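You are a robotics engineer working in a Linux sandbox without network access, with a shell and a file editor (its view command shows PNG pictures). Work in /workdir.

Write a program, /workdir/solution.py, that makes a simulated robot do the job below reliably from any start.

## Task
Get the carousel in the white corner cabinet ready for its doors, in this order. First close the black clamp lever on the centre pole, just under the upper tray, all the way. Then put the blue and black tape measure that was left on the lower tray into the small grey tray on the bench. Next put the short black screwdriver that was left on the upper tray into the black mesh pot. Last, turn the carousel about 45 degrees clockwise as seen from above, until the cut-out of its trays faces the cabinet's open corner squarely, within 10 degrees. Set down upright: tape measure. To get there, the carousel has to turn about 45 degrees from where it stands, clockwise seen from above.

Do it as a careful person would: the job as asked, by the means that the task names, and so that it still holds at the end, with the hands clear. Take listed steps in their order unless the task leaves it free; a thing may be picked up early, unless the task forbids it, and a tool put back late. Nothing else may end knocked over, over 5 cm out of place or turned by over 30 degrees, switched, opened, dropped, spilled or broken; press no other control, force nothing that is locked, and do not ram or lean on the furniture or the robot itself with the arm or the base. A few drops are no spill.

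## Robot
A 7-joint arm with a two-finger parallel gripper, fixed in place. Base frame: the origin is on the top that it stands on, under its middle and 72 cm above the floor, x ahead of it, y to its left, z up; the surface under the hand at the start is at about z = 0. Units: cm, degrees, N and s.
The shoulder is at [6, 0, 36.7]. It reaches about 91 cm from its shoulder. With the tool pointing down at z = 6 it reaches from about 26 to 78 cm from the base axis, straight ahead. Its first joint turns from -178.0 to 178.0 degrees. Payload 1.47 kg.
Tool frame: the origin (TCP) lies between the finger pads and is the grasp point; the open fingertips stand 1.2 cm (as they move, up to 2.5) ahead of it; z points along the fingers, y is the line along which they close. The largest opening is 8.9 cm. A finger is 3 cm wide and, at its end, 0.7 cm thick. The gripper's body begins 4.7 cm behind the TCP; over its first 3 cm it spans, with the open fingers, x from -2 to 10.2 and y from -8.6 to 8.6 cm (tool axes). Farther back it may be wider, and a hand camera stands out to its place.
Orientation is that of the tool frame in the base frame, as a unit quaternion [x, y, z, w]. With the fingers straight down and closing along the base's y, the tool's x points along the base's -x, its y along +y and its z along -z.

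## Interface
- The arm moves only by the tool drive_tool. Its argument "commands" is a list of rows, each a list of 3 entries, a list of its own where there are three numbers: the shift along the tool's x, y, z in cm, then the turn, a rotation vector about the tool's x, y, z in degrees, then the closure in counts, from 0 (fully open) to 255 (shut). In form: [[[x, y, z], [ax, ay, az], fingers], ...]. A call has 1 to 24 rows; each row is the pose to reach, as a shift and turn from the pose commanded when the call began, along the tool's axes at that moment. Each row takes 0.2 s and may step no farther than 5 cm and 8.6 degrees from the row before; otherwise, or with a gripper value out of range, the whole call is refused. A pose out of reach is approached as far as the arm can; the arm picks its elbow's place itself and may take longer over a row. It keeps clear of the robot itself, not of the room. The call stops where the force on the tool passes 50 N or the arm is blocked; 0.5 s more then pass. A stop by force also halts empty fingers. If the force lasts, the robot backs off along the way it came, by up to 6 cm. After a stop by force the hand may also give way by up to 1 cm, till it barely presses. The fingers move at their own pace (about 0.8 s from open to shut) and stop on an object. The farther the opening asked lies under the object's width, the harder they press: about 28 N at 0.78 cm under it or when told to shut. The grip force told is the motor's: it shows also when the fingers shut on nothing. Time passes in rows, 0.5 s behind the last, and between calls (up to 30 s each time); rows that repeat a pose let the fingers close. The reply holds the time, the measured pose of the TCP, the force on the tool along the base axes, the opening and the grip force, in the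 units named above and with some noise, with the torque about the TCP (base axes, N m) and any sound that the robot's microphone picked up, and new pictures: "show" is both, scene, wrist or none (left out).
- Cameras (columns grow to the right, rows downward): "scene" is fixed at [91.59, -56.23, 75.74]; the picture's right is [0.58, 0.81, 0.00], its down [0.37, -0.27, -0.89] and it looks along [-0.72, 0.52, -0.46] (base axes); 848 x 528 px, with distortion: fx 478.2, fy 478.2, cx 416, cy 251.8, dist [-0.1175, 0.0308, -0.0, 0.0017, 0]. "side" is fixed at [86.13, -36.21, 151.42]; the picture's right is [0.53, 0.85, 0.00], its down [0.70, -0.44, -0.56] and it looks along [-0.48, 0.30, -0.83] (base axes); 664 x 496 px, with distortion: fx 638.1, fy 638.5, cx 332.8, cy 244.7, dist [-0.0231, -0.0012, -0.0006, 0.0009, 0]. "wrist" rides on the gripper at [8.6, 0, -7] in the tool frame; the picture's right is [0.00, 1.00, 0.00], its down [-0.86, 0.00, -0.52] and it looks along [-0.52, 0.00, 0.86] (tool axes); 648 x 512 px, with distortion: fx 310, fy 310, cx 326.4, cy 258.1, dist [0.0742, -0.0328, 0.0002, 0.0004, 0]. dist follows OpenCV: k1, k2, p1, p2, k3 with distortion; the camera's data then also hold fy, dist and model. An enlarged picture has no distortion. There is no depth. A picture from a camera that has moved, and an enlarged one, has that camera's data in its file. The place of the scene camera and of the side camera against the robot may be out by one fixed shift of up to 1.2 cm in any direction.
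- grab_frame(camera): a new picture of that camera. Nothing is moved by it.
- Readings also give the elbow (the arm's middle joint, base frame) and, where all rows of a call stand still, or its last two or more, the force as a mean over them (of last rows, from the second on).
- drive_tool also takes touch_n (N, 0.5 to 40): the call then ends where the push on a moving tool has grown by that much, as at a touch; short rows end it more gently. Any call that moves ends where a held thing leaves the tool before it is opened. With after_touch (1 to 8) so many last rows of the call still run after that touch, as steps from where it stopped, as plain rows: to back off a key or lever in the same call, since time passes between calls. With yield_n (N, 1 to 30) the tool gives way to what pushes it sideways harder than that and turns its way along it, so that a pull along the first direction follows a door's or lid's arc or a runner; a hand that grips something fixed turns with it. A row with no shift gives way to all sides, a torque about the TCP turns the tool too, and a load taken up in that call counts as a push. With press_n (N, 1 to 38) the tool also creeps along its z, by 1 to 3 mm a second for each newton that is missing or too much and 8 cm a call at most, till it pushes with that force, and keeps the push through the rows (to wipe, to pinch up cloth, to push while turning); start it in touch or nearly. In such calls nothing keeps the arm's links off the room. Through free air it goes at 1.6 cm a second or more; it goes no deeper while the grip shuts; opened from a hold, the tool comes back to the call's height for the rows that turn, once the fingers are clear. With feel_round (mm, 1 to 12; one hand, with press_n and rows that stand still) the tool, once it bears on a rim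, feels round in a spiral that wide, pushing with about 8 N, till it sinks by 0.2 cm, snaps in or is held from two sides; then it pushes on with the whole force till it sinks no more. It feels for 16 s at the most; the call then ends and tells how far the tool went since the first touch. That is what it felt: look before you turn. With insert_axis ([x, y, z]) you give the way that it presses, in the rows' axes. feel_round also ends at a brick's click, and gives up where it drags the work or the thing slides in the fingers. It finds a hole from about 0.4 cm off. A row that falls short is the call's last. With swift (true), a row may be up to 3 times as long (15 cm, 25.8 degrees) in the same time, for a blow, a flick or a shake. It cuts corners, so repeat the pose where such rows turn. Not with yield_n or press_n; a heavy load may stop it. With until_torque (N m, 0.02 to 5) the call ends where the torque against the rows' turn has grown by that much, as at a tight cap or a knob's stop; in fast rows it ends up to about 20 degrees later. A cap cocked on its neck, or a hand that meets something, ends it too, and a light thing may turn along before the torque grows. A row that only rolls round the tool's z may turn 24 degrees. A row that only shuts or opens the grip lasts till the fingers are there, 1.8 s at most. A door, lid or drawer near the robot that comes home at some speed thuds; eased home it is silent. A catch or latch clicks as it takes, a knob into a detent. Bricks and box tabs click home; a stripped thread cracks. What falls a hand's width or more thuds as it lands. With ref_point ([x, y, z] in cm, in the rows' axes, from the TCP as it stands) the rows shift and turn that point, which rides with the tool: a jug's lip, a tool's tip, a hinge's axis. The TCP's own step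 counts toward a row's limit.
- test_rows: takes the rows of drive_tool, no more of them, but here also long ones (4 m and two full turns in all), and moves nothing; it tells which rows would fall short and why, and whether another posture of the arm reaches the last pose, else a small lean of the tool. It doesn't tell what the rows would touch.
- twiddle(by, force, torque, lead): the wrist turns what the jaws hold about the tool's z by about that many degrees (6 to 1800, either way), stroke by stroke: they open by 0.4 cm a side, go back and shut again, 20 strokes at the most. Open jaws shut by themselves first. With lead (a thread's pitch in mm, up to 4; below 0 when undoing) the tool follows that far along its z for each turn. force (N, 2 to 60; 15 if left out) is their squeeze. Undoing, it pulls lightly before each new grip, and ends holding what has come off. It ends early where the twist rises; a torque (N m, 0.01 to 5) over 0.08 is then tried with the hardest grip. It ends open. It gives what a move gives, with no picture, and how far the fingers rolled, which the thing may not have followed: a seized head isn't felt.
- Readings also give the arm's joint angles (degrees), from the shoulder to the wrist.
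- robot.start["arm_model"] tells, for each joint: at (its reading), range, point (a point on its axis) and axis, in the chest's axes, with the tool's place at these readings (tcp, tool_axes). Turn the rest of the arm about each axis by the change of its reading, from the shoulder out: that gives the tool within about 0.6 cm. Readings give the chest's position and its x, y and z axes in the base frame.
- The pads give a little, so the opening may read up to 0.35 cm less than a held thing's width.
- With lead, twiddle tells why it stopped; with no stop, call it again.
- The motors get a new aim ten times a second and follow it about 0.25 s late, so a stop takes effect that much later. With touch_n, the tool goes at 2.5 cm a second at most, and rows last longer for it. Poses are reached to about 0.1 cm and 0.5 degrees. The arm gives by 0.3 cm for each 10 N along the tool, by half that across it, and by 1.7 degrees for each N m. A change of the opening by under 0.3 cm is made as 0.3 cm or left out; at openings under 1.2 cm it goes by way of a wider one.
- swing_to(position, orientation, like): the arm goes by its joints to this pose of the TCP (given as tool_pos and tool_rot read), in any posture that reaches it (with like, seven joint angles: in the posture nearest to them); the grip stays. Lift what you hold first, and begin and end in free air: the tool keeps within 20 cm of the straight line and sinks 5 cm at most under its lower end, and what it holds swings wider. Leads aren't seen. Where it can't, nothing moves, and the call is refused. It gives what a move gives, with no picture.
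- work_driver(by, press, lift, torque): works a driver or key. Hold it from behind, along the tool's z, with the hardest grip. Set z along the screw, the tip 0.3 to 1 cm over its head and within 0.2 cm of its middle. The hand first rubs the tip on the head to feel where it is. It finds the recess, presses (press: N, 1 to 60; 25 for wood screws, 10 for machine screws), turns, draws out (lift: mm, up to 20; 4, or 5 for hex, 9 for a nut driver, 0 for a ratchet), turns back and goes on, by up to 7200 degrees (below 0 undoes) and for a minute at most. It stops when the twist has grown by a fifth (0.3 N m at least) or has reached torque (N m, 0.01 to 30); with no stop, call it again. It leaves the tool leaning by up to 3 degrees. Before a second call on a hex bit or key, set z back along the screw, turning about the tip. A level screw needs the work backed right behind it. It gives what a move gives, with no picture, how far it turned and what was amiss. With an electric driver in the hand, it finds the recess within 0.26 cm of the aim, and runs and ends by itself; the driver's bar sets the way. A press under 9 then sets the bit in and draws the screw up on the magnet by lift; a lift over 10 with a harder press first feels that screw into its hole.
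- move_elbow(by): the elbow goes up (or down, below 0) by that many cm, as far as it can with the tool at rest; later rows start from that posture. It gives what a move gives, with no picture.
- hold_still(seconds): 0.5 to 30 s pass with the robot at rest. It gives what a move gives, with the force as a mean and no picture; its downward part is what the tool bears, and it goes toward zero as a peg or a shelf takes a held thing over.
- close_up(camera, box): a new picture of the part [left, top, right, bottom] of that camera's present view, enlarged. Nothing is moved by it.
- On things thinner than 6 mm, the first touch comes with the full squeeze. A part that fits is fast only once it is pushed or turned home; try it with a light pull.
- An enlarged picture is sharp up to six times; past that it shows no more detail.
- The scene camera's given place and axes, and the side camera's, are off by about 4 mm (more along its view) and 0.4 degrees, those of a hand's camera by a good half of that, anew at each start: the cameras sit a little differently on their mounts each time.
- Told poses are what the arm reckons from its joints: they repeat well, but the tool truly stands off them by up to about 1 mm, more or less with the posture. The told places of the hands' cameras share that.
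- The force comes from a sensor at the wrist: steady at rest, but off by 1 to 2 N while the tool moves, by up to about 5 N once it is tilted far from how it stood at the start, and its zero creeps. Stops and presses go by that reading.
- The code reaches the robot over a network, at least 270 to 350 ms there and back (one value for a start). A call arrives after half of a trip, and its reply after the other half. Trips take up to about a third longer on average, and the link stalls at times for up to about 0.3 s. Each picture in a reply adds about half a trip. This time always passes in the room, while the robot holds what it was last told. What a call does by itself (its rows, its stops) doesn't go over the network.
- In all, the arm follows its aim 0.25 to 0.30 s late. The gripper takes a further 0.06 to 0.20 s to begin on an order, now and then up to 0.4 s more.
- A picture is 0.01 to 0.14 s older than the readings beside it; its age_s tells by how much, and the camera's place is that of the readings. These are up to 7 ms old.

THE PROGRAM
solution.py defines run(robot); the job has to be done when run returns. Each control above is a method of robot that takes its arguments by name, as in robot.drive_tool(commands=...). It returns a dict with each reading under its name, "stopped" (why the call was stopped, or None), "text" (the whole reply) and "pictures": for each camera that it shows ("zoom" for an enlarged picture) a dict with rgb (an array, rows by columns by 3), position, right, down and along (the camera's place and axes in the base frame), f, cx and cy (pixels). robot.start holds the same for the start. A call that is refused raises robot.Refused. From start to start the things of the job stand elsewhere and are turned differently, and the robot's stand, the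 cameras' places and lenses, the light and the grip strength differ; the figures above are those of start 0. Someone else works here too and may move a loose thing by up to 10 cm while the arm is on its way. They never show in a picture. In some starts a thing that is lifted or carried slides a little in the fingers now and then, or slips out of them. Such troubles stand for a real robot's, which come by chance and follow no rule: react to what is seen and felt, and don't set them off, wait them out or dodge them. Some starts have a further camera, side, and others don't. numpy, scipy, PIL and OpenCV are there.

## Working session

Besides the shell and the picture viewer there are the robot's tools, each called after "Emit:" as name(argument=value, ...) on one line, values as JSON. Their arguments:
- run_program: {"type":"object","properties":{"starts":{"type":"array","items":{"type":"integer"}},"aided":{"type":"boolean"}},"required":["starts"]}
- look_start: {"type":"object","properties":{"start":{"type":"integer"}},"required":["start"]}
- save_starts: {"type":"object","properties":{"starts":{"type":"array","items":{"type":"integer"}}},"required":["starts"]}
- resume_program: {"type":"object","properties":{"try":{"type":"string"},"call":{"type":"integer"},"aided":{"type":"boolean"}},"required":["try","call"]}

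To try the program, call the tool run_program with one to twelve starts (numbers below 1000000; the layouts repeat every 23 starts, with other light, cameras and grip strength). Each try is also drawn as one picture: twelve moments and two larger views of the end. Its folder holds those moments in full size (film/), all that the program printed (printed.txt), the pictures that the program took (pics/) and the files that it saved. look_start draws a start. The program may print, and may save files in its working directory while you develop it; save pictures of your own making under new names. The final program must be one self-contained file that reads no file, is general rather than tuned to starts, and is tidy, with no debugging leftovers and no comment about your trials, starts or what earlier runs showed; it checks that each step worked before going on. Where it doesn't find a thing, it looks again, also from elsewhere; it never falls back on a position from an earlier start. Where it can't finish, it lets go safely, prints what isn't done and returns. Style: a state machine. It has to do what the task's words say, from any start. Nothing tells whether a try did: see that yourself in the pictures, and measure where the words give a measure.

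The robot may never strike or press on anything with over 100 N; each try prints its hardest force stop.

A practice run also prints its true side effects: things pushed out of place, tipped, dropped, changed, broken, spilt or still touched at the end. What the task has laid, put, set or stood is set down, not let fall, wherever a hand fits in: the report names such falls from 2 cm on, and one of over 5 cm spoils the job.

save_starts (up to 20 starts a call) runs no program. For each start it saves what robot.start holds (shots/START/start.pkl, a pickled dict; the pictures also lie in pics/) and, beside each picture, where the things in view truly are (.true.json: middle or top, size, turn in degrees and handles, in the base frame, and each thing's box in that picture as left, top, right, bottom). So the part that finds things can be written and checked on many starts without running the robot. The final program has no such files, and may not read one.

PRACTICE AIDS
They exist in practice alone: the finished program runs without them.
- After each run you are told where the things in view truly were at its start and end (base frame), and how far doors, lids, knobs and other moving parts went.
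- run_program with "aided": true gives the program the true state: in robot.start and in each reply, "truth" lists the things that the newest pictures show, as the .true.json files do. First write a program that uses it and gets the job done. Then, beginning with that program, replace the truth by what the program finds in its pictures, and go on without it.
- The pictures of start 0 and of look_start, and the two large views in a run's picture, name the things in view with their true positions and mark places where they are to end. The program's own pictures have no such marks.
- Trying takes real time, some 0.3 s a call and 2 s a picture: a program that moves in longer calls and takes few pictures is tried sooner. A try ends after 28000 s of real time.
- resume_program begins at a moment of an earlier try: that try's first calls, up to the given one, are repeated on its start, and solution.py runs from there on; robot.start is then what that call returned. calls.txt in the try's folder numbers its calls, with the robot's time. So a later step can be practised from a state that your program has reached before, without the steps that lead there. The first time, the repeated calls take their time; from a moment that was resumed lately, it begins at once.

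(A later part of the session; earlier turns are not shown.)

```bash
cd /workdir; cat src/d_vision.py
```

```text
# ---------------------------------------------------------------- pictures

def sample(image, pixels):
    """Interpolated values of an image at pixels of any shape."""
    flat = np.asarray(pixels, np.float32).reshape(-1, 2)
    rows = np.pad(flat, ((0, 1024 - len(flat) % 1024), (0, 0))).reshape(-1, 1024, 2)
    values = cv2.remap(image, rows, None, cv2.INTER_LINEAR, borderMode=cv2.BORDER_REPLICATE)
    return values.reshape(-1, *image.shape[2:])[:len(flat)].reshape(pixels.shape[:-1] + image.shape[2:])


def blur(image, sigma):
    return cv2.GaussianBlur(image, (0, 0), sigma)


def grid(*ranges):
    return np.stack(np.meshgrid(*ranges, indexing="ij"), -1).reshape(-1, len(ranges))


def span(reach, step):
    return np.arange(-reach, reach + step / 2, step)


class View:
    """A picture with its camera. The mount is the error in the camera's told place."""

    def __init__(self, picture, mount=np.eye(4)):
        self.light = np.log(np.asarray(picture["rgb"], np.float32) + 12)
        self.gray = self.light.mean(2)
        self.told = frame(picture["position"], np.column_stack([picture[k] for k in ("right", "down", "along")]))
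        self.pose, self.f = self.told @ mount, picture["f"]
        self.scale = np.array([self.f, picture.get("fy", self.f)])
        self.centre = np.array([picture["cx"], picture["cy"]])
        self.dist = np.array(picture.get("dist", np.zeros(5)), float)
        self.clear = np.zeros(self.gray.shape, np.float32)
        self.clear[2:-2, 2:-2] = 1

    @property
    def eye(self):
        return self.pose[:3, 3]

    def depth(self, points):
        return (points - self.eye) @ self.pose[:3, 2]

    def project(self, points):
        """Pixels of points; those behind the camera land far outside the picture."""
        p = to_local(self.pose, points)
        depth = np.maximum(p[..., 2], 1e-3)
        x, y = p[..., 0] / depth, p[..., 1] / depth
        k1, k2, p1, p2, k3 = self.dist
        r2 = np.minimum(x * x + y * y, 2.2)
        gain = 1 + r2 * (k1 + r2 * (k2 + r2 * k3))
        xy = np.clip(x * y, -2, 2)
        bent = np.stack([x * gain + 2 * p1 * xy + p2 * (r2 + 2 * np.minimum(x * x, 2)),
                         y * gain + 2 * p2 * xy + p1 * (r2 + 2 * np.minimum(y * y, 2))], -1)
        return np.clip(bent * self.scale + self.centre, -9000, 9000)

    def hide(self, balls):
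        """Mark what balls (x, y, z, radius) cover as unseen."""
        for *point, radius in balls:
            ahead = unit(point - self.eye)
            if self.depth(point) > radius and ahead @ self.pose[:3, 2] > 0.4:
                rim = to_base(tool_frame(point, ahead, self.pose[:3, 1]), arc(radius, 0, 340, 18))
                cv2.fillConvexPoly(self.clear, self.project(rim).astype(np.int32), 0)

    def sees(self, pixels):
        return sample(self.clear, pixels) > 0.5

    def shows(self, points):
        return self.sees(self.project(points))

    def rays(self, pixels):
        """Directions through pixels, in the camera's axes."""
        matrix = np.array([[self.scale[0], 0, self.centre[0]], [0, self.scale[1], self.centre[1]], [0, 0, 1]])
        flat = cv2.undistortPoints(np.asarray(pixels, float).reshape(-1, 1, 2), matrix, self.dist)[:, 0]
        return unit(np.column_stack([flat, np.ones(len(flat))]))


# ---------------------------------------------------------------- finding the cabinet

class EdgeMap:
    """How well a picture shows an edge of each direction within some pixels of each place."""

    BINS = 16

    def __init__(self, view, spread):
        self.view = view
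        dy, dx = np.gradient(blur(view.light, 1.0), axis=(0, 1))
        power = (dx * dx + dy * dy).sum(2)
        strength = power / (power + 0.002) * view.clear
        doubled = np.arctan2(2 * (dx * dy).sum(2), (dx * dx - dy * dy).sum(2))
        maps = []
        for k in range(self.BINS):
            response = blur(strength * np.exp(12 * (-np.cos(doubled - 2 * np.pi * k / self.BINS) - 1)), 1.0)
            maps.append(blur(cv2.dilate(response, np.ones((2 * spread + 1,) * 2)), 0.5 + spread / 2))
        self.maps = np.array(maps) - np.mean(maps, 0)

    def support(self, points, tangents):
        pixels = self.view.project(points)
        along = self.view.project(points + 0.2 * tangents) - pixels
        k = np.round(np.arctan2(along[..., 1], along[..., 0]) / np.pi * self.BINS).astype(int) % self.BINS
        x, y = (np.clip(pixels[..., i] + 0.5, 0, self.maps.shape[2 - i] - 1).astype(int) for i in (0, 1))
        return self.maps[k, y, x] * self.view.clear[y, x]


def cabinet_edges(step):
    """Points and tangents on the straight edges of the cabinet, its doors and the bench, in the cabinet frame."""
    lines = [((PANEL_FRONT, side, 3), (PANEL_FRONT, side, 80)) for side in (PANEL_INNER, PANEL_OUTER)]
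    lines += [((b, a, z), (b, a, top)) for (a, b, z), (_, _, top) in lines]
    lines += [((PANEL_BACK, PANEL_OUTER, 3), (PANEL_BACK, PANEL_OUTER, 80)), ((0, 0, 12), (0, 0, 70)),
              ((PANEL_BACK, PANEL_OUTER, 0), (PANEL_FRONT, PANEL_OUTER, 0)), ((BENCH_EDGE, 30, 0), (BENCH_EDGE, 120, 0))]
    for left, right in DOOR_SIDES:
        corners = np.array([(left, DOOR_ENDS[1]), (left, DOOR_ENDS[0]), (right, DOOR_ENDS[0]), (right, DOOR_ENDS[1])])
        lines += [((*a, DOOR_TOP), (*b, DOOR_TOP)) for a, b in zip(corners, corners[1:])]
    edges = [(p, unit(b - a)) for a, b in np.array(lines, float)
             for p in np.linspace(a, b, int(np.linalg.norm(b - a) / step) + 2)[1:-1]]
    return np.array(edges).swapaxes(0, 1) @ rot(Z, 45)


def edge_support(maps, places, step):
    """How well the cabinet's edges show for each of its places (x, y, yaw)."""
    points, tangents = cabinet_edges(step)
    scores = []
    for some in np.array_split(places, len(places) // 2000 + 1):
        back = rot(Z, -some[:, 2])
        placed = points @ back + some[:, None] * [1, 1, 0], tangents @ back
        scores.append(sum(m.support(*placed).mean(1) for m in maps))
    return np.concatenate(scores)


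def guess_cabinet(views):
    """The cabinet's rough frame: anywhere within reach, with its open corner towards the robot."""
    far, side, yaw = grid(np.arange(45, 90, 3.0), span(39, 3.0), np.arange(0, 360, 3.0)).T
    places = np.column_stack([(-far[:, None] * heading(yaw) - side[:, None] * heading(yaw + 90))[:, :2], yaw])
    nearby = grid(*[span(1, 1)] * 3)
    for spread, keep, step in ((7, 150, 10), (4, 30, 5), (2, 8, 3), (1, 1, 2)):
        maps = [EdgeMap(view, spread) for view in views]
        for _ in range(3 if spread < 7 else 1):
            if spread < 7:
                places = np.unique((places[:, None] + nearby * spread / 3).reshape(-1, 3).round(2), axis=0)
            places = places[np.argsort(-edge_support(maps, places, step))[:keep]]
    return flat_frame(*places[0])


def rib_shift(view, carousel, level):
    """The shift of the carousel, up to 4 cm, that lays its ribs on the dark lines in the picture."""
    cell, reach = 0.2, 4.0
    axis = span(RAIL_RADIUS + reach, cell)
    x, y = np.meshgrid(axis, axis)
    pixels = view.project(to_base(carousel, np.stack([x, y, np.full_like(x, level)], -1)))
    lines = cv2.morphologyEx(blur(sample(view.gray, pixels), 0.8), cv2.MORPH_BLACKHAT, np.ones((7, 7)))
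    lines = np.minimum(lines, 0.2) * view.sees(pixels)
    rim = int(reach / cell)
    x, y = x[rim:-rim, rim:-rim], y[rim:-rim, rim:-rim]
    off_rib = np.abs(np.hypot(x, y)[..., None] - RIB_RADII).min(-1)
    pattern = ((off_rib < 0.4) - 0.8 / 2.7 * (off_rib >= 0.4) * (off_rib < 1.75)) * (np.abs(bearing((x, y))) > RIB_END)
    match = cv2.matchTemplate(lines, pattern.astype(np.float32), cv2.TM_CCORR)
    row, column = np.unravel_index(match.argmax(), match.shape)
    return carousel[:3, :3] @ [column * cell - reach, row * cell - reach, 0]


def rib_marks(view, centre, bearings):
    """Look across each rib at each bearing: where its middle is, whether it shows, and whether it could."""
    across = span(1.4, 0.05)
    pixels = view.project(centre + (RIB_RADII[:, None, None] + across)[..., None] * heading(bearings)[:, None])
    profiles = np.lib.stride_tricks.sliding_window_view(sample(view.gray, pixels), 29, axis=-1)
    depth = profiles @ np.concatenate([np.ones(7) / 14, -np.ones(15) / 15, np.ones(7) / 14])
    slope = profiles[..., :7].mean(-1) - profiles[..., -7:].mean(-1)
    best = depth.argmax(-1)[..., None].clip(1, depth.shape[-1] - 2)
    before, peak, after = (np.take_along_axis(depth, best + i, -1)[..., 0] for i in (-1, 0, 1))
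    middle = across[14 + best[..., 0]] + 0.05 * np.clip((before - after) / (2 * (before - 2 * peak + after) - 1e-9), -1, 1)
    could = view.sees(pixels).all(-1) & (np.linalg.norm(pixels[..., -1, :] - pixels[..., 0, :], axis=-1) > 8)
    could &= (np.abs(np.take_along_axis(slope, best, -1)[..., 0]) < 0.1) & (peak < 0.5)
    points = centre + (RIB_RADII[:, None] + middle)[..., None] * heading(bearings)
    return points, could & (peak > 0.07) & (peak >= np.maximum(before, after)), could


def rib_turn(view, cabinet, level):
    """The carousel's turn from where its ribs end, or None if no end is in plain sight."""
    bearings = np.arange(-180, 180, 0.5)
    centre = to_base(cabinet, level * Z)
    points, shows, could = rib_marks(view, centre, bearings + bearing(cabinet[:3, 0]))
    in_place = np.abs(np.linalg.norm(points - centre, axis=-1) - RIB_RADII[:, None]) < 0.25
    votes = (1.0 * (shows & in_place) - (could & ~shows))[2:].sum(0)
    turns = np.arange(-180, 180, 0.25)
    fit = (np.abs(wrap(bearings - turns[:, None])) > RIB_END) @ votes
    best = fit.argmax()
    rivals = np.abs(wrap(turns - turns[best])) > 4
    return turns[best] if fit[best] - fit[rivals].max() > 16 else None


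class RibFit:
    """Learns the wrist camera's mount and the pole's place from the ribs, picture by picture.

    The unknowns are the mount's shift and turn, the pole's shift, and a small error of each picture's own.
    """

    MOUNT_DOUBT = np.array([0.2, 0.2, 0.5, 0.25, 0.25, 0.25])
    OWN_DOUBT = np.array([0.08, 0.08, 0.08, 0.15, 0.15, 0.15])

    def __init__(self):
        self.count, self.error = 0, np.zeros(6)
        self.firmness = np.diag(1 / np.append(self.MOUNT_DOUBT, [20, 20]))

    @property
    def mount(self):
        return self.mount_of(self.error)

    @staticmethod
    def mount_of(error):
        return frame(error[:3], Rotation.from_rotvec(error[3:], degrees=True).as_matrix())

    def camera(self, view, x):
        return view.told @ self.mount_of(self.error + x[:6] + x[8:])

    def add(self, view, carousel, level):
        """Take in a picture of a tray and correct its camera. Returns the pole's place, or None if too few ribs agree."""
        centre, x = carousel[:3, 3] + level * Z, np.zeros(14)
        bearings = bearing(carousel[:3, 0]) + np.arange(RIB_END + 5, 355 - RIB_END, 2.0)
        for _ in range(3):
            view.pose = self.camera(view, x)
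            points, shows, _ = rib_marks(view, centre + [*x[6:8], 0], bearings)
            if shows.sum() < 80:
                break
            pixels = view.project(points[shows])
            outward = unit(points[shows] - centre)
            weight = np.minimum(np.linalg.norm(view.project(points[shows] + 0.1 * outward) - pixels, axis=1) * 10, 12)
            marks = view, centre, view.rays(pixels), RIB_RADII[np.nonzero(shows)[0]], weight
            fit = least_squares(self.misses, x, args=marks)
            x, agree = fit.x, np.abs(fit.fun[:-14]) < 0.3
        if shows.sum() < 80 or agree.sum() < max(80, 0.6 * len(agree)) or np.abs(fit.fun[-14:]).max() > 5:
            view.pose = view.told @ self.mount
            return None
        view.pose = self.camera(view, x)
        self.firmness = np.linalg.cholesky(np.linalg.inv(np.linalg.inv(fit.jac.T @ fit.jac)[:8, :8])).T
        self.count, self.error = self.count + 1, self.error + x[:6]
        return carousel[:3, 3] + [*x[6:8], 0]

    def misses(self, x, view, centre, rays, radii, weight):
        """How far the marks lie off their ribs, with stray ones played down, and the unknowns off what was known."""
        camera = self.camera(view, x)
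        ways = rays @ camera[:3, :3].T
        hits = camera[:3, 3] + ways * (centre[2] - camera[2, 3]) / ways[:, 2:]
        pixels = weight * (np.linalg.norm(hits[:, :2] - centre[:2] - x[6:8], axis=1) - radii)
        return np.concatenate([0.25 * np.sign(pixels) * np.sqrt(np.log1p(4 * pixels ** 2)), self.firmness @ x[:8],
                               x[8:] / self.OWN_DOUBT])


def lever_opening(view, carousel):
    """How far the lever stands open, from where its dark blade lies in the picture; None if it is not seen."""
    pieces = list(zip(LEVER_SPINE[1:], LEVER_SPINE[2:]))
    blade = np.vstack([np.linspace(a, b, 9)[1:-1] for a, b in pieces])
    normals = np.repeat([unit((b - a)[::-1] * [1, -1]) for a, b in pieces], 7, axis=0)
    across = blade + np.array([-1.3, -0.25, 0, 0.25, 1.3])[:, None, None] * normals
    openings = np.arange(-8.0, LEVER_TRAVEL + 12)
    pixels = view.project(to_base(carousel, [lever_points(across, opening) for opening in openings]))
    shade = sample(blur(view.gray, 1.5), pixels)
    fit = (np.tanh((shade[:, [0, -1]].min(1) - shade[:, 1:-1].max(1)) / 0.2) * view.sees(pixels).all(1)).mean(1)
    return openings[fit > 0.8 * fit.max()].mean() if fit.max() > 0.25 else None


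# ---------------------------------------------------------------- finding things

def lathe(profile, axis=Z, count=16):
    """Points of a turned body, from (place along the axis, radius) pairs."""
    spokes = rot(axis, np.arange(count) * 360 / count) @ np.roll(axis, 1)
    return np.vstack([at * axis + radius * spokes for at, radius in profile])


def rounded_box(half, radius, z):
    return np.vstack([arc(radius, a, a + 90, 3, z) + np.sign(heading(a + 45)) * [*(half - radius), 0]
                      for a in range(0, 360, 90)])


# A part of a thing is convex and darker than its surroundings in some mix of the colours (lighter, if its weight is
# negative). A part with a face counts only from that side. A rest is the thing's pose round the middle of its blot,
# with that middle's height. The blot is the radius of a ring that clears the thing.
Part = namedtuple("Part", "points weight colours face", defaults=(None,))
Looks = namedtuple("Looks", "parts rests blot size yaws tries")
DARK, BLUE, WARM, GREY = (0.8, 0.6, 0.6), (0.0, 8.0, -8.0), (2.4, 1.6, 0.0), (10.0, 0.0, -7.5)


def tape_parts():
    side = [(-3.5, -3.35), (3.5, -3.35), (3.47, 0), (2.55, 2.5), (1.35, 3.25), (0, 3.4), (-1.3, 3.15), (-2.6, 2.5),
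            (-3.3, 1.25), (-3.62, -0.1)]
    case = [(x * shrink, y, z * shrink) for x, z in side for y, shrink in ((-1.55, 0.94), (-1.35, 1), (1.35, 1), (1.55, 0.94))]
    discs = [lathe([(1.56 * side, 2.8), (1.8 * side, 2.45)], Y) + [-0.16, 0, 0.08] for side in (-1, 1)]
    button = to_base(frame([2.12, 0, 2.64], rot(Y, 35)), lathe([(0, 0.93), (0.4, 0.78)], Z, 8))
    return [Part(np.vstack([case, *discs]), 1.0, (3.0, 0.6, -0.9)), Part(discs[0], 0.8, BLUE, -Y),
            Part(discs[1], 0.8, BLUE, Y), Part(button, 0.7, BLUE, unit(X + 1.4 * Z))]


def leaning_drivers():
    """The ways that the screwdriver can stand in the pot, on its tip, in the pot's frame."""
    poses = [flat_frame(0, 0, yaw) @ frame([x, y, POT_FLOOR], rot(Y, 90 + lean)) @ frame(-DRIVER_TIP * X)
             for yaw, lean, x, y in grid(np.arange(0, 360, 15), np.arange(5, 61, 5), span(3.5, 0.7), span(1, 1))]
    poses = np.array(poses)
    handle = np.linalg.norm((poses @ [-3.5, 0, 0, 1])[:, :2], axis=1)
    return poses[(handle > 1.4) & (handle < 2.6)]


HANDLE = Part(lathe([(-4.55, 1.08), (-4.07, 1.7), (-3, 1.82), (0.28, 1.3), (0.43, 1.05)], X, 12), 0.7, DARK)
LOOKS = {
    "handle": Looks([HANDLE], [], 3.6, 6.5, [], 0),
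    "tape": Looks(tape_parts(), [(frame(0 * Z, axes), height) for axes, height in TAPE_STANCES], 5.5, 6.0,
                  np.arange(0, 360, 15), 100),
    "driver": Looks([HANDLE, Part(lathe([(3.3, 0.3), (4.3, 0.3), (DRIVER_TIP, 0.12)], X, 8), 0.3, DARK, X)],
                    [(shifted(DRIVER_REST, [2.4, 0, -1.6]), 1.6)], 3.6, 6.5, np.arange(0, 360, 10), 100),
    "pot": Looks([Part(lathe([(POT_HEIGHT - 0.2, 4.17)], Z, 32), 0.35, WARM),
                  Part(lathe([(POT_HEIGHT - 0.2, 3.75)], Z, 32), -0.3, WARM),
                  Part(lathe([(0.1, 4.05), (0.6, 4.05)], Z, 24), 0.35, WARM)], [(frame(-3 * Z), 3.0)], 7.5, 8.5, np.zeros(1), 4000),
    "bin": Looks([Part(np.vstack([rounded_box(BIN_HALF + 0.12, 0.9, BIN_HEIGHT - 0.1),
                                  rounded_box(BIN_HALF - 0.3, 0.7, 0.1)]), 1.0, GREY)],
                 [(frame(-2 * Z), 2.0)], 10.5, 11.0, np.arange(0, 180, 15), 600)}


class Finder:
    """Lays the outline of a thing on a picture."""

    DIRECTIONS = heading(np.arange(0, 360, 12.0))[:, :2].T
    SHARES = (np.arange(48) + 0.5) / 48

    def __init__(self, name, view):
        self.looks, self.view, self.images = LOOKS[name], view, {}

    def image(self, colours, gap):
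        key = colours, max(round(2 * np.log2(gap)), 0)
        if key not in self.images:
            mix = self.view.light @ np.float32(colours)
            self.images[key] = blur(np.minimum(mix, 0) if colours == BLUE else mix, 0.6 * 2 ** (key[1] / 2))
        return self.images[key]

    def outline(self, points, poses):
        """Evenly spaced pixels on the convex outline of the points at each pose, and the outward normals there."""
        pixels = self.view.project(points @ poses[:, :3, :3].swapaxes(1, 2) + poses[:, None, :3, 3])
        corners = np.take_along_axis(pixels, (pixels @ self.DIRECTIONS).argmax(1)[..., None], 1)
        sides = np.roll(corners, -1, 1) - corners
        lengths = np.linalg.norm(sides, axis=-1) + 1e-6
        ends = np.cumsum(lengths, 1)
        along = self.SHARES * ends[:, -1:]
        row, k = np.arange(len(poses))[:, None], (along[..., None] > ends[:, None]).sum(-1)
        tangents = sides[row, k] / lengths[row, k, None]
        spots = corners[row, k] + tangents * (along - ends[row, k] + lengths[row, k])[..., None]
        return spots, tangents[..., ::-1] * [1, -1]

    def shares_in_sight(self, poses):
        return np.mean([self.view.sees(self.outline(part.points, poses)[0]) for part in self.looks.parts], (0, 2))

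    def scores(self, poses, reach):
        """For each pose, from -1 to 1: the contrast across the outline, taken this far to both sides."""
        view, total, weights = self.view, 0, 0
        gap = np.clip(reach * view.f / max(np.median(view.depth(poses[:, :3, 3])), 5), 1, 20)
        to_eye = np.einsum("ni,nij->nj", unit(view.eye - poses[:, :3, 3]), poses[:, :3, :3])
        for points, weight, colours, face in self.looks.parts:
            if face is not None:
                weight = weight * np.clip(3 * (to_eye @ face + (0.93 if face is X else -0.1)), 0, 1)
            image, (spots, normals) = self.image(colours, gap), self.outline(points, poses)
            contrast = np.tanh(sample(image, spots + gap * normals) - sample(image, spots - gap * normals))
            seen = view.sees(spots)
            total += weight * (contrast * seen).sum(1) / np.maximum(seen.sum(1), 0.7 * len(self.SHARES))
            weights += np.abs(weight)
        return total / np.maximum(weights, 0.45 * sum(abs(part.weight) for part in self.looks.parts))

    def score(self, pose, reach=0.2):
        return self.scores(pose[None], reach)[0]

    @staticmethod
    def moved(pose, moves, axes):
        """The pose after each move: two shifts in the plane of the axes, and a turn in it."""
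        poses = np.tile(pose, (len(moves), 1, 1))
        poses[:, :3, 3] += moves[:, :2] @ axes[:, :2].T
        poses[:, :3, :3] = rot(axes[:, 2], moves[:, 2]) @ pose[:3, :3]
        return poses

    def refine(self, pose, reaches=(0.3, 0.15), axes=np.eye(3)):
        """Slide and turn a pose in a plane, by default on its level, until the outline fits best."""
        moves = grid(span(1, 1), span(1, 1), 80 / self.looks.size * span(int(len(self.looks.yaws) > 1), 1))
        for reach in reaches:
            for step in (reach, reach / 2.5):
                for _ in range(12):
                    poses = self.moved(pose, step * moves, axes)
                    best = (self.scores(poses, reach) - 1e-5 * moves.any(1)).argmax()
                    pose = poses[best]
                    if not moves[best].any():
                        break
        return pose

    def search_plane(self, pose, axes):
        """The best fit among the poses that are a little shifted, and far turned, in the plane of the axes."""
        moves = grid(span(3.5, 0.5), span(3.5, 0.5), span(120, 10))
        poses = self.moved(pose, moves, axes)
        best = np.argsort(np.abs(moves) @ [0.01, 0.01, 0.0005] - self.scores(poses, 0.3))[:12]
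        return max((self.refine(p, (0.2, 0.1), axes) for p in [pose, *poses[best]]), key=self.score)

    def blots(self, room, level, height, near, within, count):
        """Points this high over a surface at which the picture has a blot of the thing's size and colours."""
        view = self.view
        points = grid(span(within, 0.9), span(within, 0.9), [0]) + [*near[:2], level + height]
        points = points[view.shows(points) & room.has_surface(level, points) & (view.depth(points) > 5)]
        for above in (other for other in LEVELS if level + height < other < view.eye[2]):
            share = (above - level - height) / (view.eye[2] - level - height)
            points = points[~room.has_surface(above, points + share * (view.eye - points))]
        if len(points) <= count:
            return points
        ring = self.looks.blot * (view.f / view.depth(points))[:, None, None] * self.DIRECTIONS.T[::2]
        middle, size, likeness = view.project(points)[:, None], np.median(ring[:, 0, 0]), 0
        for colours in {part.colours for part in self.looks.parts}:
            image = self.image(colours, 0.1 * size)
            inside = cv2.erode(image, np.ones((int(size) | 1,) * 2)) if colours == BLUE else image
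            likeness += np.tanh(1.5 * (sample(image, middle + ring) - sample(inside, middle + 0.2 * ring)) - 0.5).mean(1)
        return points[np.argsort(-likeness)[:count]]

    def search(self, room, levels, near, within):
        """The best poses of the thing at rest, each in a place or a stance of its own, best first."""
        fits, yaws = [], self.looks.yaws
        for level, (rest, height) in itertools.product(levels, self.looks.rests):
            points = self.blots(room, level, height, near, within, self.looks.tries)
            poses = np.tile(np.eye(4), (len(points), len(yaws), 1, 1))
            poses[..., :3, :3], poses[..., :3, 3] = rot(Z, yaws), points[:, None]
            poses = (poses @ rest).reshape(-1, 4, 4)
            scores = self.scores(poses, 0.5) if len(poses) else np.zeros(0)
            for _ in range(4):
                if scores.max(initial=0) > 0.15:
                    best = poses[scores.argmax()]
                    fits.append(self.refine(best, (0.5, 0.25)))
                    other = np.linalg.norm(poses[:, :3] - best[:3], axis=1) @ [2, 0, 0, 1] > 2.5
                    poses, scores = poses[other], scores[other]
        return sorted(fits, key=self.score, reverse=True)
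```

```bash
cd /workdir; cat src/e_motion.py src/f_work.py
```

```text
# ---------------------------------------------------------------- moving

class Setback(Exception):
    """A step did not work out; the state machine decides what follows."""


class Slipped(Setback):
    """The held thing has left the fingers."""


class Hand:
    """Moves the robot and keeps its latest readings."""

    def __init__(self, robot, planner):
        self.robot, self.planner, self.arm = robot, planner, planner.arm
        self.counts, self.load = 0, None
        self.note(robot.start)
        self.camera = np.linalg.inv(self.pose) @ View(robot.start["pictures"]["wrist"]).pose

    def note(self, reply):
        self.reply = reply
        self.q = np.array(reply["joint angles"], float)
        self.pose = frame(reply["tool_pos"], Rotation.from_quat(reply["tool_rot"]).as_matrix())
        self.opening = reply["grip_width"]
        if self.load is not None and (self.opening < 0.1 or "left the tool" in (reply["stopped"] or "")):
            self.load = None
            raise Slipped("the held thing left the fingers")
        return reply["stopped"]

    def command(self, control, **arguments):
        """Give the robot an order that moves it. Returns why it was stopped, or None."""
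        try:
            return self.note(getattr(self.robot, control)(**arguments))
        except self.robot.Refused as refusal:
            raise Setback(f"{control} was refused: {refusal}") from refusal

    def balls(self, with_load):
        """Balls round the fingers, and round what they hold, in the base frame."""
        balls = np.vstack([finger_balls(self.opening)] + ([self.load] if with_load and self.load is not None else []))
        return np.column_stack([to_base(self.pose, balls[:, :3]), balls[:, 3] + 0.35])

    def weigh(self):
        self.command("hold_still", seconds=0.6)
        return -self.reply["contact_force"][2]

    def set_opening(self, opening):
        self.counts = int(np.clip(round(255 * (1 - opening / FULL_OPENING)), 0, 255))
        self.command("drive_tool", commands=[[[0, 0, 0], [0, 0, 0], self.counts]])

    def drive(self, poses, step=1.5, **options):
        """Drive the tool straight from pose to pose. Returns why it was stopped, or None."""
        rows = [p for a, b in zip([self.pose, *poses], poses) for p in between(a, b, step, 4 * step)]
        for i in range(0, len(rows), 23):
            commands = [[*(v.tolist() for v in offset(self.pose, p)), self.counts] for p in rows[i:i + 23]]
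            stopped = self.command("drive_tool", commands=commands + commands[-1:], **options)
            if stopped:
                return stopped
        return None

    def short_of(self, pose):
        return np.linalg.norm(self.pose[:3, 3] - pose[:3, 3])

    def swing(self, way):
        """Go along joint waypoints. Returns False if the arm strayed from them."""
        for a, b in zip(way, way[1:]):
            for q in self.legs(a, b):
                pose = self.arm.pose(q)[0]
                stopped = self.command("swing_to", position=pose[:3, 3].tolist(), like=q.tolist(),
                                       orientation=Rotation.from_matrix(pose[:3, :3]).as_quat().tolist())
                if stopped:
                    self.weigh()
                    raise Setback(f"a swing was stopped: {stopped}")
                if self.planner.apart(self.q, q) > 3 or self.planner.effort(self.q, q) > 30:
                    return False
        return True

    def legs(self, a, b):
        """Split a joint move into legs that keep the tool near the straight line, and are safe with another elbow.

        Short legs are slow ones, so a load goes in short legs.
        """
        links = self.arm.links(np.linspace(a, b, 7))
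        poses, rise = links[6] @ self.arm.tool, self.arm.elbow_rise(links)
        bow = np.linalg.norm(poses[:, :3, 3] - np.linspace(*poses[[0, -1], :3, 3], 7), axis=1).max()
        gentle = self.load is None or np.linalg.norm(poses[-1, :3, 3] - poses[0, :3, 3]) < 6
        if gentle and self.planner.effort(a, b) < 70 and bow < 4 and rise[0] - rise[-1] < max(3, rise[-1] - 4):
            kept = self.arm.reach(poses[-1], a)[0][0]
            others = np.linspace(a, self.arm.reach(poses[-1], [kept, 2 * b - kept])[0], 9)[2:].reshape(-1, 7)
            arm_room = self.planner.arm_clearance(others, self.opening, self.load).min()
            hand_room = self.planner.hand_clearance(self.arm.pose(others), self.opening, self.load).min()
            if self.planner.effort(kept, b) < 6 or min(arm_room + 0.7, hand_room) > 0:
                return [b]
        return self.legs(a, (a + b) / 2) + self.legs((a + b) / 2, b)

    def go(self, postures):
        """Move to one of the postures by a free path; returns its index."""
        for _ in range(4):
            way = PathSearch(self.planner, self.q, postures, self.opening, self.load).find(120)
            if way is None:
                break
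            if self.swing(way):
                return int(np.argmin(self.planner.effort(np.array(postures), way[-1])))
        raise Setback("no free path was found")

    def aim_camera(self, eyes, target):
        """Point the wrist camera at the target from one of the places, the earlier the better.

        If it can be, the target is set high in the picture, clear of the fingers. An empty hand opens there.
        """
        cameras = [tool_frame(eye, target - eye, np.cross(target - eye, X + 0.3 * Y + 0.1 * Z)) for eye in eyes]
        choices = grid(range(len(eyes)), range(0, 360, 30), (-16, 0) if self.load is None else (-16,))
        poses = np.array([cameras[i] @ frame(0 * Z, rot(Z, roll) @ rot(X, tilt)) @ np.linalg.inv(self.camera)
                          for i, roll, tilt in choices]).reshape(-1, 4, 4)
        opening = FULL_OPENING if self.load is None else self.opening
        room = self.planner.hand_clearance(poses, opening, self.load)
        good = np.nonzero(room > 1.5)[0]
        merits = np.minimum(room[good], 3) - choices[good] @ [0.15, 0, 0.1]
        ways = self.planner.ranked(poses[good, None], merits, self.q, opening, self.load)
        if not ways:
            raise Setback("no posture reaches the place to look from")
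        self.go([first for _, first, _ in ways[:6]])
        if self.load is None and self.counts:
            self.set_opening(FULL_OPENING)

    def has_room(self, course, margin, without=()):
        """Whether the arm and the hand can drive a course that begins where they are."""
        course = np.array(course)
        arm_room = self.planner.follow(self.q[None], course[None], self.opening, self.load)[2][0]
        return arm_room > -0.4 and self.planner.hand_clearance(course[1:], self.opening, self.load, without).min() > margin

    def drive_to_any(self, poses):
        """Drive straight to the first of the poses for which there is room."""
        for pose in poses:
            if self.has_room([self.pose, *between(self.pose, pose, 3, 10)], 1.0):
                self.drive([pose], step=2)
                return


# ---------------------------------------------------------------- grasps and places
# A grasp is the tool's pose in the frame of the thing that it holds.
# It may begin twisted, come in flat from its standoff, and open by its gap beyond the width.

Grasp = namedtuple("Grasp", "tool width merit twist flat standoff gap", defaults=(0, False, 8, 3.0))
RECEPTACLE = {"tape": "bin", "driver": "pot"}
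RELEASE_GAP = {"tape": 1.4, "driver": 0.6}
HOVER = {"tape": 9.0, "driver": 11.5}
LEAST_ROOM = {"tape": 0.2, "driver": 0.45}


def tape_grasps(up):
    """Grasps across the tape measure's width, which also turn it into line, or across its length or height."""
    low, high, towards_top = -0.2 * up, 0.7 * up, 0.8 * (Z - up[2] * up)
    kinds = ((Y, 3.2, 2.0, (0.6 * up, 1.7 * up), span(33, 11)), (X, 7.0, 0.0, (low, high, high + towards_top), span(12, 12)),
             (Z, 6.7, 0.0, (low, high), span(12, 12)))
    for closing, width, merit, spots, twists in (kind for kind in kinds if abs(kind[0] @ up) < 0.5):
        for angle, pads, sign, twist, flat in itertools.product(span(75, 7.5), spots, (1, -1), twists, (False, True)):
            along = rot(closing, angle) @ -up
            worth = merit - 0.3 * pads @ up - 0.03 * width * abs(twist) - 0.1 * flat + 2 * min(-along[2], 0.65)
            yield Grasp(tool_frame(pads - 0.9 * along, along, sign * closing), width, worth, twist, flat)


def driver_grasp(lean, side, x=-4.05, merit=0.0):
    """A grasp on the lying screwdriver's handle with the fingers' corners just off the ground.

    With a positive lean the hand is behind the handle and points towards the tip.
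    """
    along = rot(Y, -lean) @ -Z
    sin, cos = np.abs(along[[0, 2]])
    tool = tool_frame([x, 0, 2.5 * cos + 1.5 * sin + 0.45], along, side * Y)
    return Grasp(np.linalg.inv(DRIVER_REST) @ tool, HANDLE_WIDTH, merit)


def butt_grasps():
    """Grasps at the handle's end, so that the screwdriver can go deep into the pot with its tip first."""
    for lean, side in itertools.product(range(0, 50, 8), (1, -1)):
        yield driver_grasp(lean, side, merit=-abs(lean - 28) / 25)


def shifting_grasps():
    """Grasps that only serve to lay the screwdriver better: on the handle, on the shank, or on the handle's two ends."""
    for lean, side in itertools.product(range(-45, 46, 15), (1, -1)):
        merit = -abs(lean) / 40
        handle = driver_grasp(lean, side, -2.8 - 0.8 * np.sin(np.radians(lean)), merit)
        yield from (handle, handle._replace(gap=1.3, merit=merit - 1))
        if abs(lean) <= 15:
            shank = driver_grasp(lean, side, 2.6 - 2.5 * np.sin(np.radians(lean)), merit - 2)
            yield from (shank._replace(width=0.6, gap=gap) for gap in (2.4, 1.3))
        along = rot(X, lean) @ rot(Y, -6.6) @ -Z
        ends = tool_frame(0.45 * X - 2.7 * along, along, side * X) @ frame(-2.5 * side * Y)
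        yield from (Grasp(ends, 4.95, merit - 3, gap=gap) for gap in (2.0, 1.0))


def distrusted(grasp, failed):
    """The grasp, with less merit for what it has in common with those that failed."""
    common = sum((grasp.width == f.width and grasp.twist == f.twist) + alike(grasp.tool, f.tool) for f in failed)
    return grasp._replace(merit=grasp.merit - 1.5 * common)


def tape_staging(axes, height):
    """The tape measure in a stance; if it lies, its top is towards the hand."""
    axes = rot(Z, 180 - bearing(axes[:, 2])) @ axes
    return frame(height * Z, axes), tool_frame([-0.6, 0, height + 1.4], rot(Y, -48) @ -Z, -Y), float(axes[2, 2] > 0.9)


# How a thing is laid so that a hand that comes along x can take it straight to its receptacle: its pose, the tool's, a merit.
STAGINGS = {"driver": [(DRIVER_REST, DRIVER_REST @ driver_grasp(32, -1).tool, 0.0)],
            "tape": [tape_staging(*stance) for stance in TAPE_STANCES]}


def pick_course(pose, grasp):
    """Tool poses from where the hand takes its last look, through the grasp, to where the thing is lifted."""
    tool = pose @ grasp.tool
    pads = tool[:3, 3] + 0.9 * tool[:3, 2]
    tool = frame(pads) @ flat_frame(0, 0, grasp.twist) @ shifted(tool, -pads)
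    back = -tool[:3, 2] * [1, 1, 0.3 if grasp.flat else 1]
    lift = max(3.2, CLUTTER_TOP + 6.5 - tool[2, 3])
    return ([shifted(tool, share * grasp.standoff * back) for share in (1, 0.6, 0.3, 0)]
            + [shifted(tool, share * lift * Z) for share in (0.5, 1)])


def place_course(goal, height):
    height = max(height, 3.2, CLUTTER_TOP + 6.5 - goal[2, 3])
    return [shifted(goal, share * height * Z) for share in (1, 0.75, 0.5, 0.25, 0)]


def tape_places(bin_pose):
    """Upright poses of the tape measure in the grey tray, each with its merit."""
    for yaw, x, y in itertools.product(range(0, 360, 15), (-1.5, 0, 1.5), (-2.5, 0, 2.5)):
        yield bin_pose @ flat_frame(x, y, yaw, BIN_FLOOR + TAPE_HALF_HEIGHT), -0.1 * np.hypot(x, y)


def driver_places(pot_pose):
    """Poses of the screwdriver in the pot, its tip just over the floor, each with its merit."""
    for yaw, lean, out, up in itertools.product(range(0, 360, 30), range(-20, 21, 10), span(1.2, 0.4), (1.0, 1.5, 2.0, 2.6)):
        axes = rot(Y, 90 + lean)
        butt = [out, 0, POT_FLOOR + up + (DRIVER_TIP + 3.3) * np.cos(np.radians(lean))]
        yield pot_pose @ flat_frame(0, 0, yaw) @ frame(butt + 3.3 * axes[:, 0], axes), -1.5 * up


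def carried(name, grasp):
    """The balls that cover a held thing, in the tool frame."""
    balls = LOAD_BALLS[name]
    return np.column_stack([to_local(grasp, balls[:, :3]), balls[:, 3]])


def lever_course(carousel, side, pitch):
    """Tool poses that sweep the lever shut with the edge of the closed fingers."""
    outward = carousel[:3, :3] @ heading(LEVER_BEARING)
    along = -rot(Z, side) @ outward * np.cos(np.radians(pitch)) - Z * np.sin(np.radians(pitch))
    closing = np.cross(along, rot(Z, side - 90) @ outward)
    contact = [lever_points([12.9, 27.85], opening) for opening in (92, 80, 68, 56, 44, 32, 20, 12, 5)]
    return [tool_frame(p + 1.5 * outward + 0.8 * Z, along, closing) for p in to_base(carousel, contact)]


def turning_course(cabinet, first, last, radius, flip, lean):
    """Tool poses that come down astride the upper tray's rail and take it round."""
    along = rot(Y, lean) @ -Z
    astride = flat_frame(0, 0, -45) @ tool_frame([radius, RAIL_EDGE, UPPER_TRAY + RAIL_HEIGHT + 0.6], along, flip * Y)
    poses = [cabinet @ flat_frame(0, 0, turn) @ astride for turn in np.linspace(first, last, 10)]
    return [shifted(poses[0], 6 * Z), shifted(poses[0], 3 * Z), *poses, shifted(poses[-1], 3 * Z),
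            shifted(poses[-1], 6 * Z)]


class Strategist:
    """Chooses grasps and places that the arm can reach with room to spare."""

    def __init__(self, planner):
        self.planner, self.room = planner, planner.room

    @staticmethod
    def gape(grasp):
        return min(grasp.width + grasp.gap + abs(grasp.twist) / 12, FULL_OPENING)

    def picks(self, name, grasps, near, tight):
        """Ways to pick the thing up, best first: the grasp, the first and the last posture."""
        pose = self.room.things[name]
        if tight:
            grasps = [g._replace(standoff=standoff, merit=g.merit + standoff / 3) for g in grasps for standoff in (8, 4.5)]
        courses = np.array([pick_course(pose, g) for g in grasps])
        gapes, room = np.array([self.gape(g) for g in grasps]), np.zeros(len(grasps))
        for gape, width in {(self.gape(g), g.width) for g in grasps}:
            some = (gapes == gape) & np.array([g.width == width for g in grasps])
            room[some] = np.minimum(self.planner.hand_clearance(courses[some, :4], gape).min(1),
                                    self.planner.hand_clearance(courses[some, 3:], width, None, [name]).min(1))
        good = np.nonzero(room > 0.15)[0]
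        camera_low = np.minimum(courses[:, 0, 2, 0], 0) * (name == "tape")
        merits = [grasps[i].merit + 2 * min(room[i], 0.8) + camera_low[i] for i in good]
        ways = self.planner.ranked(courses[good], merits, near, FULL_OPENING, least=-0.8 * tight)
        return [(grasps[good[i]], first, last) for i, first, last in ways]

    def fitting(self, name, grasps):
        """The grasps that leave the hand room in the receptacle."""
        goals, room = np.array([goal for goal, _ in self.goals(name)[::5]]), {}
        for g in grasps:
            if g.tool.tobytes() not in room:
                room[g.tool.tobytes()] = self.planner.hand_clearance(goals @ g.tool, g.width + RELEASE_GAP[name], None, [name]).max()
        return [g for g in grasps if room[g.tool.tobytes()] > LEAST_ROOM[name]]

    def places(self, name, goals, grasp, near, staged):
        """Ways to set the held thing down at one of the goals, best first: tool pose and first posture."""
        load, width = carried(name, grasp.tool), grasp.width
        tools = np.array([goal @ grasp.tool for goal, _ in goals])
        ways_in = [self.planner.hand_clearance(frame(up * Z) @ tools, width, load, [name]) for up in (1.0, 4.0)]
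        room = np.minimum.reduce([self.planner.hand_clearance(tools, width + RELEASE_GAP[name], None, [name]), *ways_in])
        good = np.nonzero(room > (0.1 if staged else LEAST_ROOM[name]))[0]
        merits = [goals[i][1] + 6 * min(room[i], 1.0 if name == "tape" else 0.7) for i in good]
        courses = [place_course(tools[i], 0 if staged else HOVER[name]) for i in good]
        return [(tools[good[i]], first) for i, first, _ in self.planner.ranked(courses, merits, near, width, load)]

    def stages(self, name, point, near):
        """Places round a point, or by the receptacle, from which the thing can be picked up in the usual way."""
        room, stages, tools = self.room, [], []
        for middle in (point, room.things[RECEPTACLE[name]][:3, 3]):
            level = room.level_under(middle)
            turns = span(40, 10) if level in (LOWER_TRAY, UPPER_TRAY) else span(180, 30)[1:]
            for spot in grid(span(16, 4), span(16, 4), [0]) + [*middle[:2], level]:
                around = spot + arc(7, 0, 330, 12)
                if room.has_surface(level, around).all() and all(room.level_under(p) == level for p in around):
                    for turn, (rest, usual, merit) in itertools.product(turns, STAGINGS[name]):
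                        ground = frame(spot, rot(Z, 190 + turn) @ room.cabinet[:3, :3])
                        far = np.linalg.norm((spot - point)[:2])
                        stages.append((ground @ rest, merit - 0.05 * far - 0.02 * min(abs(turn), 40)))
                        tools.append(ground @ usual)
        if not stages:
            return []
        good = np.nonzero(self.planner.hand_clearance(tools, FULL_OPENING, None, [name]) > 0.3)[0]
        return [stages[i] for i in good[self.planner.within_reach(np.array(tools)[good], near, FULL_OPENING)]]

    def transfer(self, name, near, failed):
        """A grasp, a posture to begin it from, and the stages to choose from if the thing first has to be laid better."""
        pose = self.room.things[name]
        rough = list(tape_grasps(pose[2, :3]) if name == "tape" else shifting_grasps())
        direct = self.fitting(name, rough) if name == "tape" else list(butt_grasps())
        goals = {False: self.goals(name)}
        for tight, staged in itertools.product((False, True), repeat=2):
            if staged not in goals:
                goals[staged] = self.stages(name, pose[:3, 3], near)
            grasps = [distrusted(g, failed) for g in (rough if staged else direct)]
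            for grasp, first, last in self.picks(name, grasps, near, tight) if grasps and goals[staged] else []:
                ways = self.places(name, goals[staged], grasp, last, staged)
                if ways and self.connected(name, grasp, last, [q for _, q in ways]):
                    return grasp, first, goals[staged] if staged else None
        raise Setback(f"no way was found to move the {name}")

    def goals(self, name):
        return list((tape_places if name == "tape" else driver_places)(self.room.things[RECEPTACLE[name]]))

    def connected(self, name, grasp, start, goals):
        pose = self.room.things.pop(name)
        search = PathSearch(self.planner, start, goals, grasp.width, carried(name, grasp.tool))
        found = search.connect(40) is not None
        self.room.things[name] = pose
        return found
```

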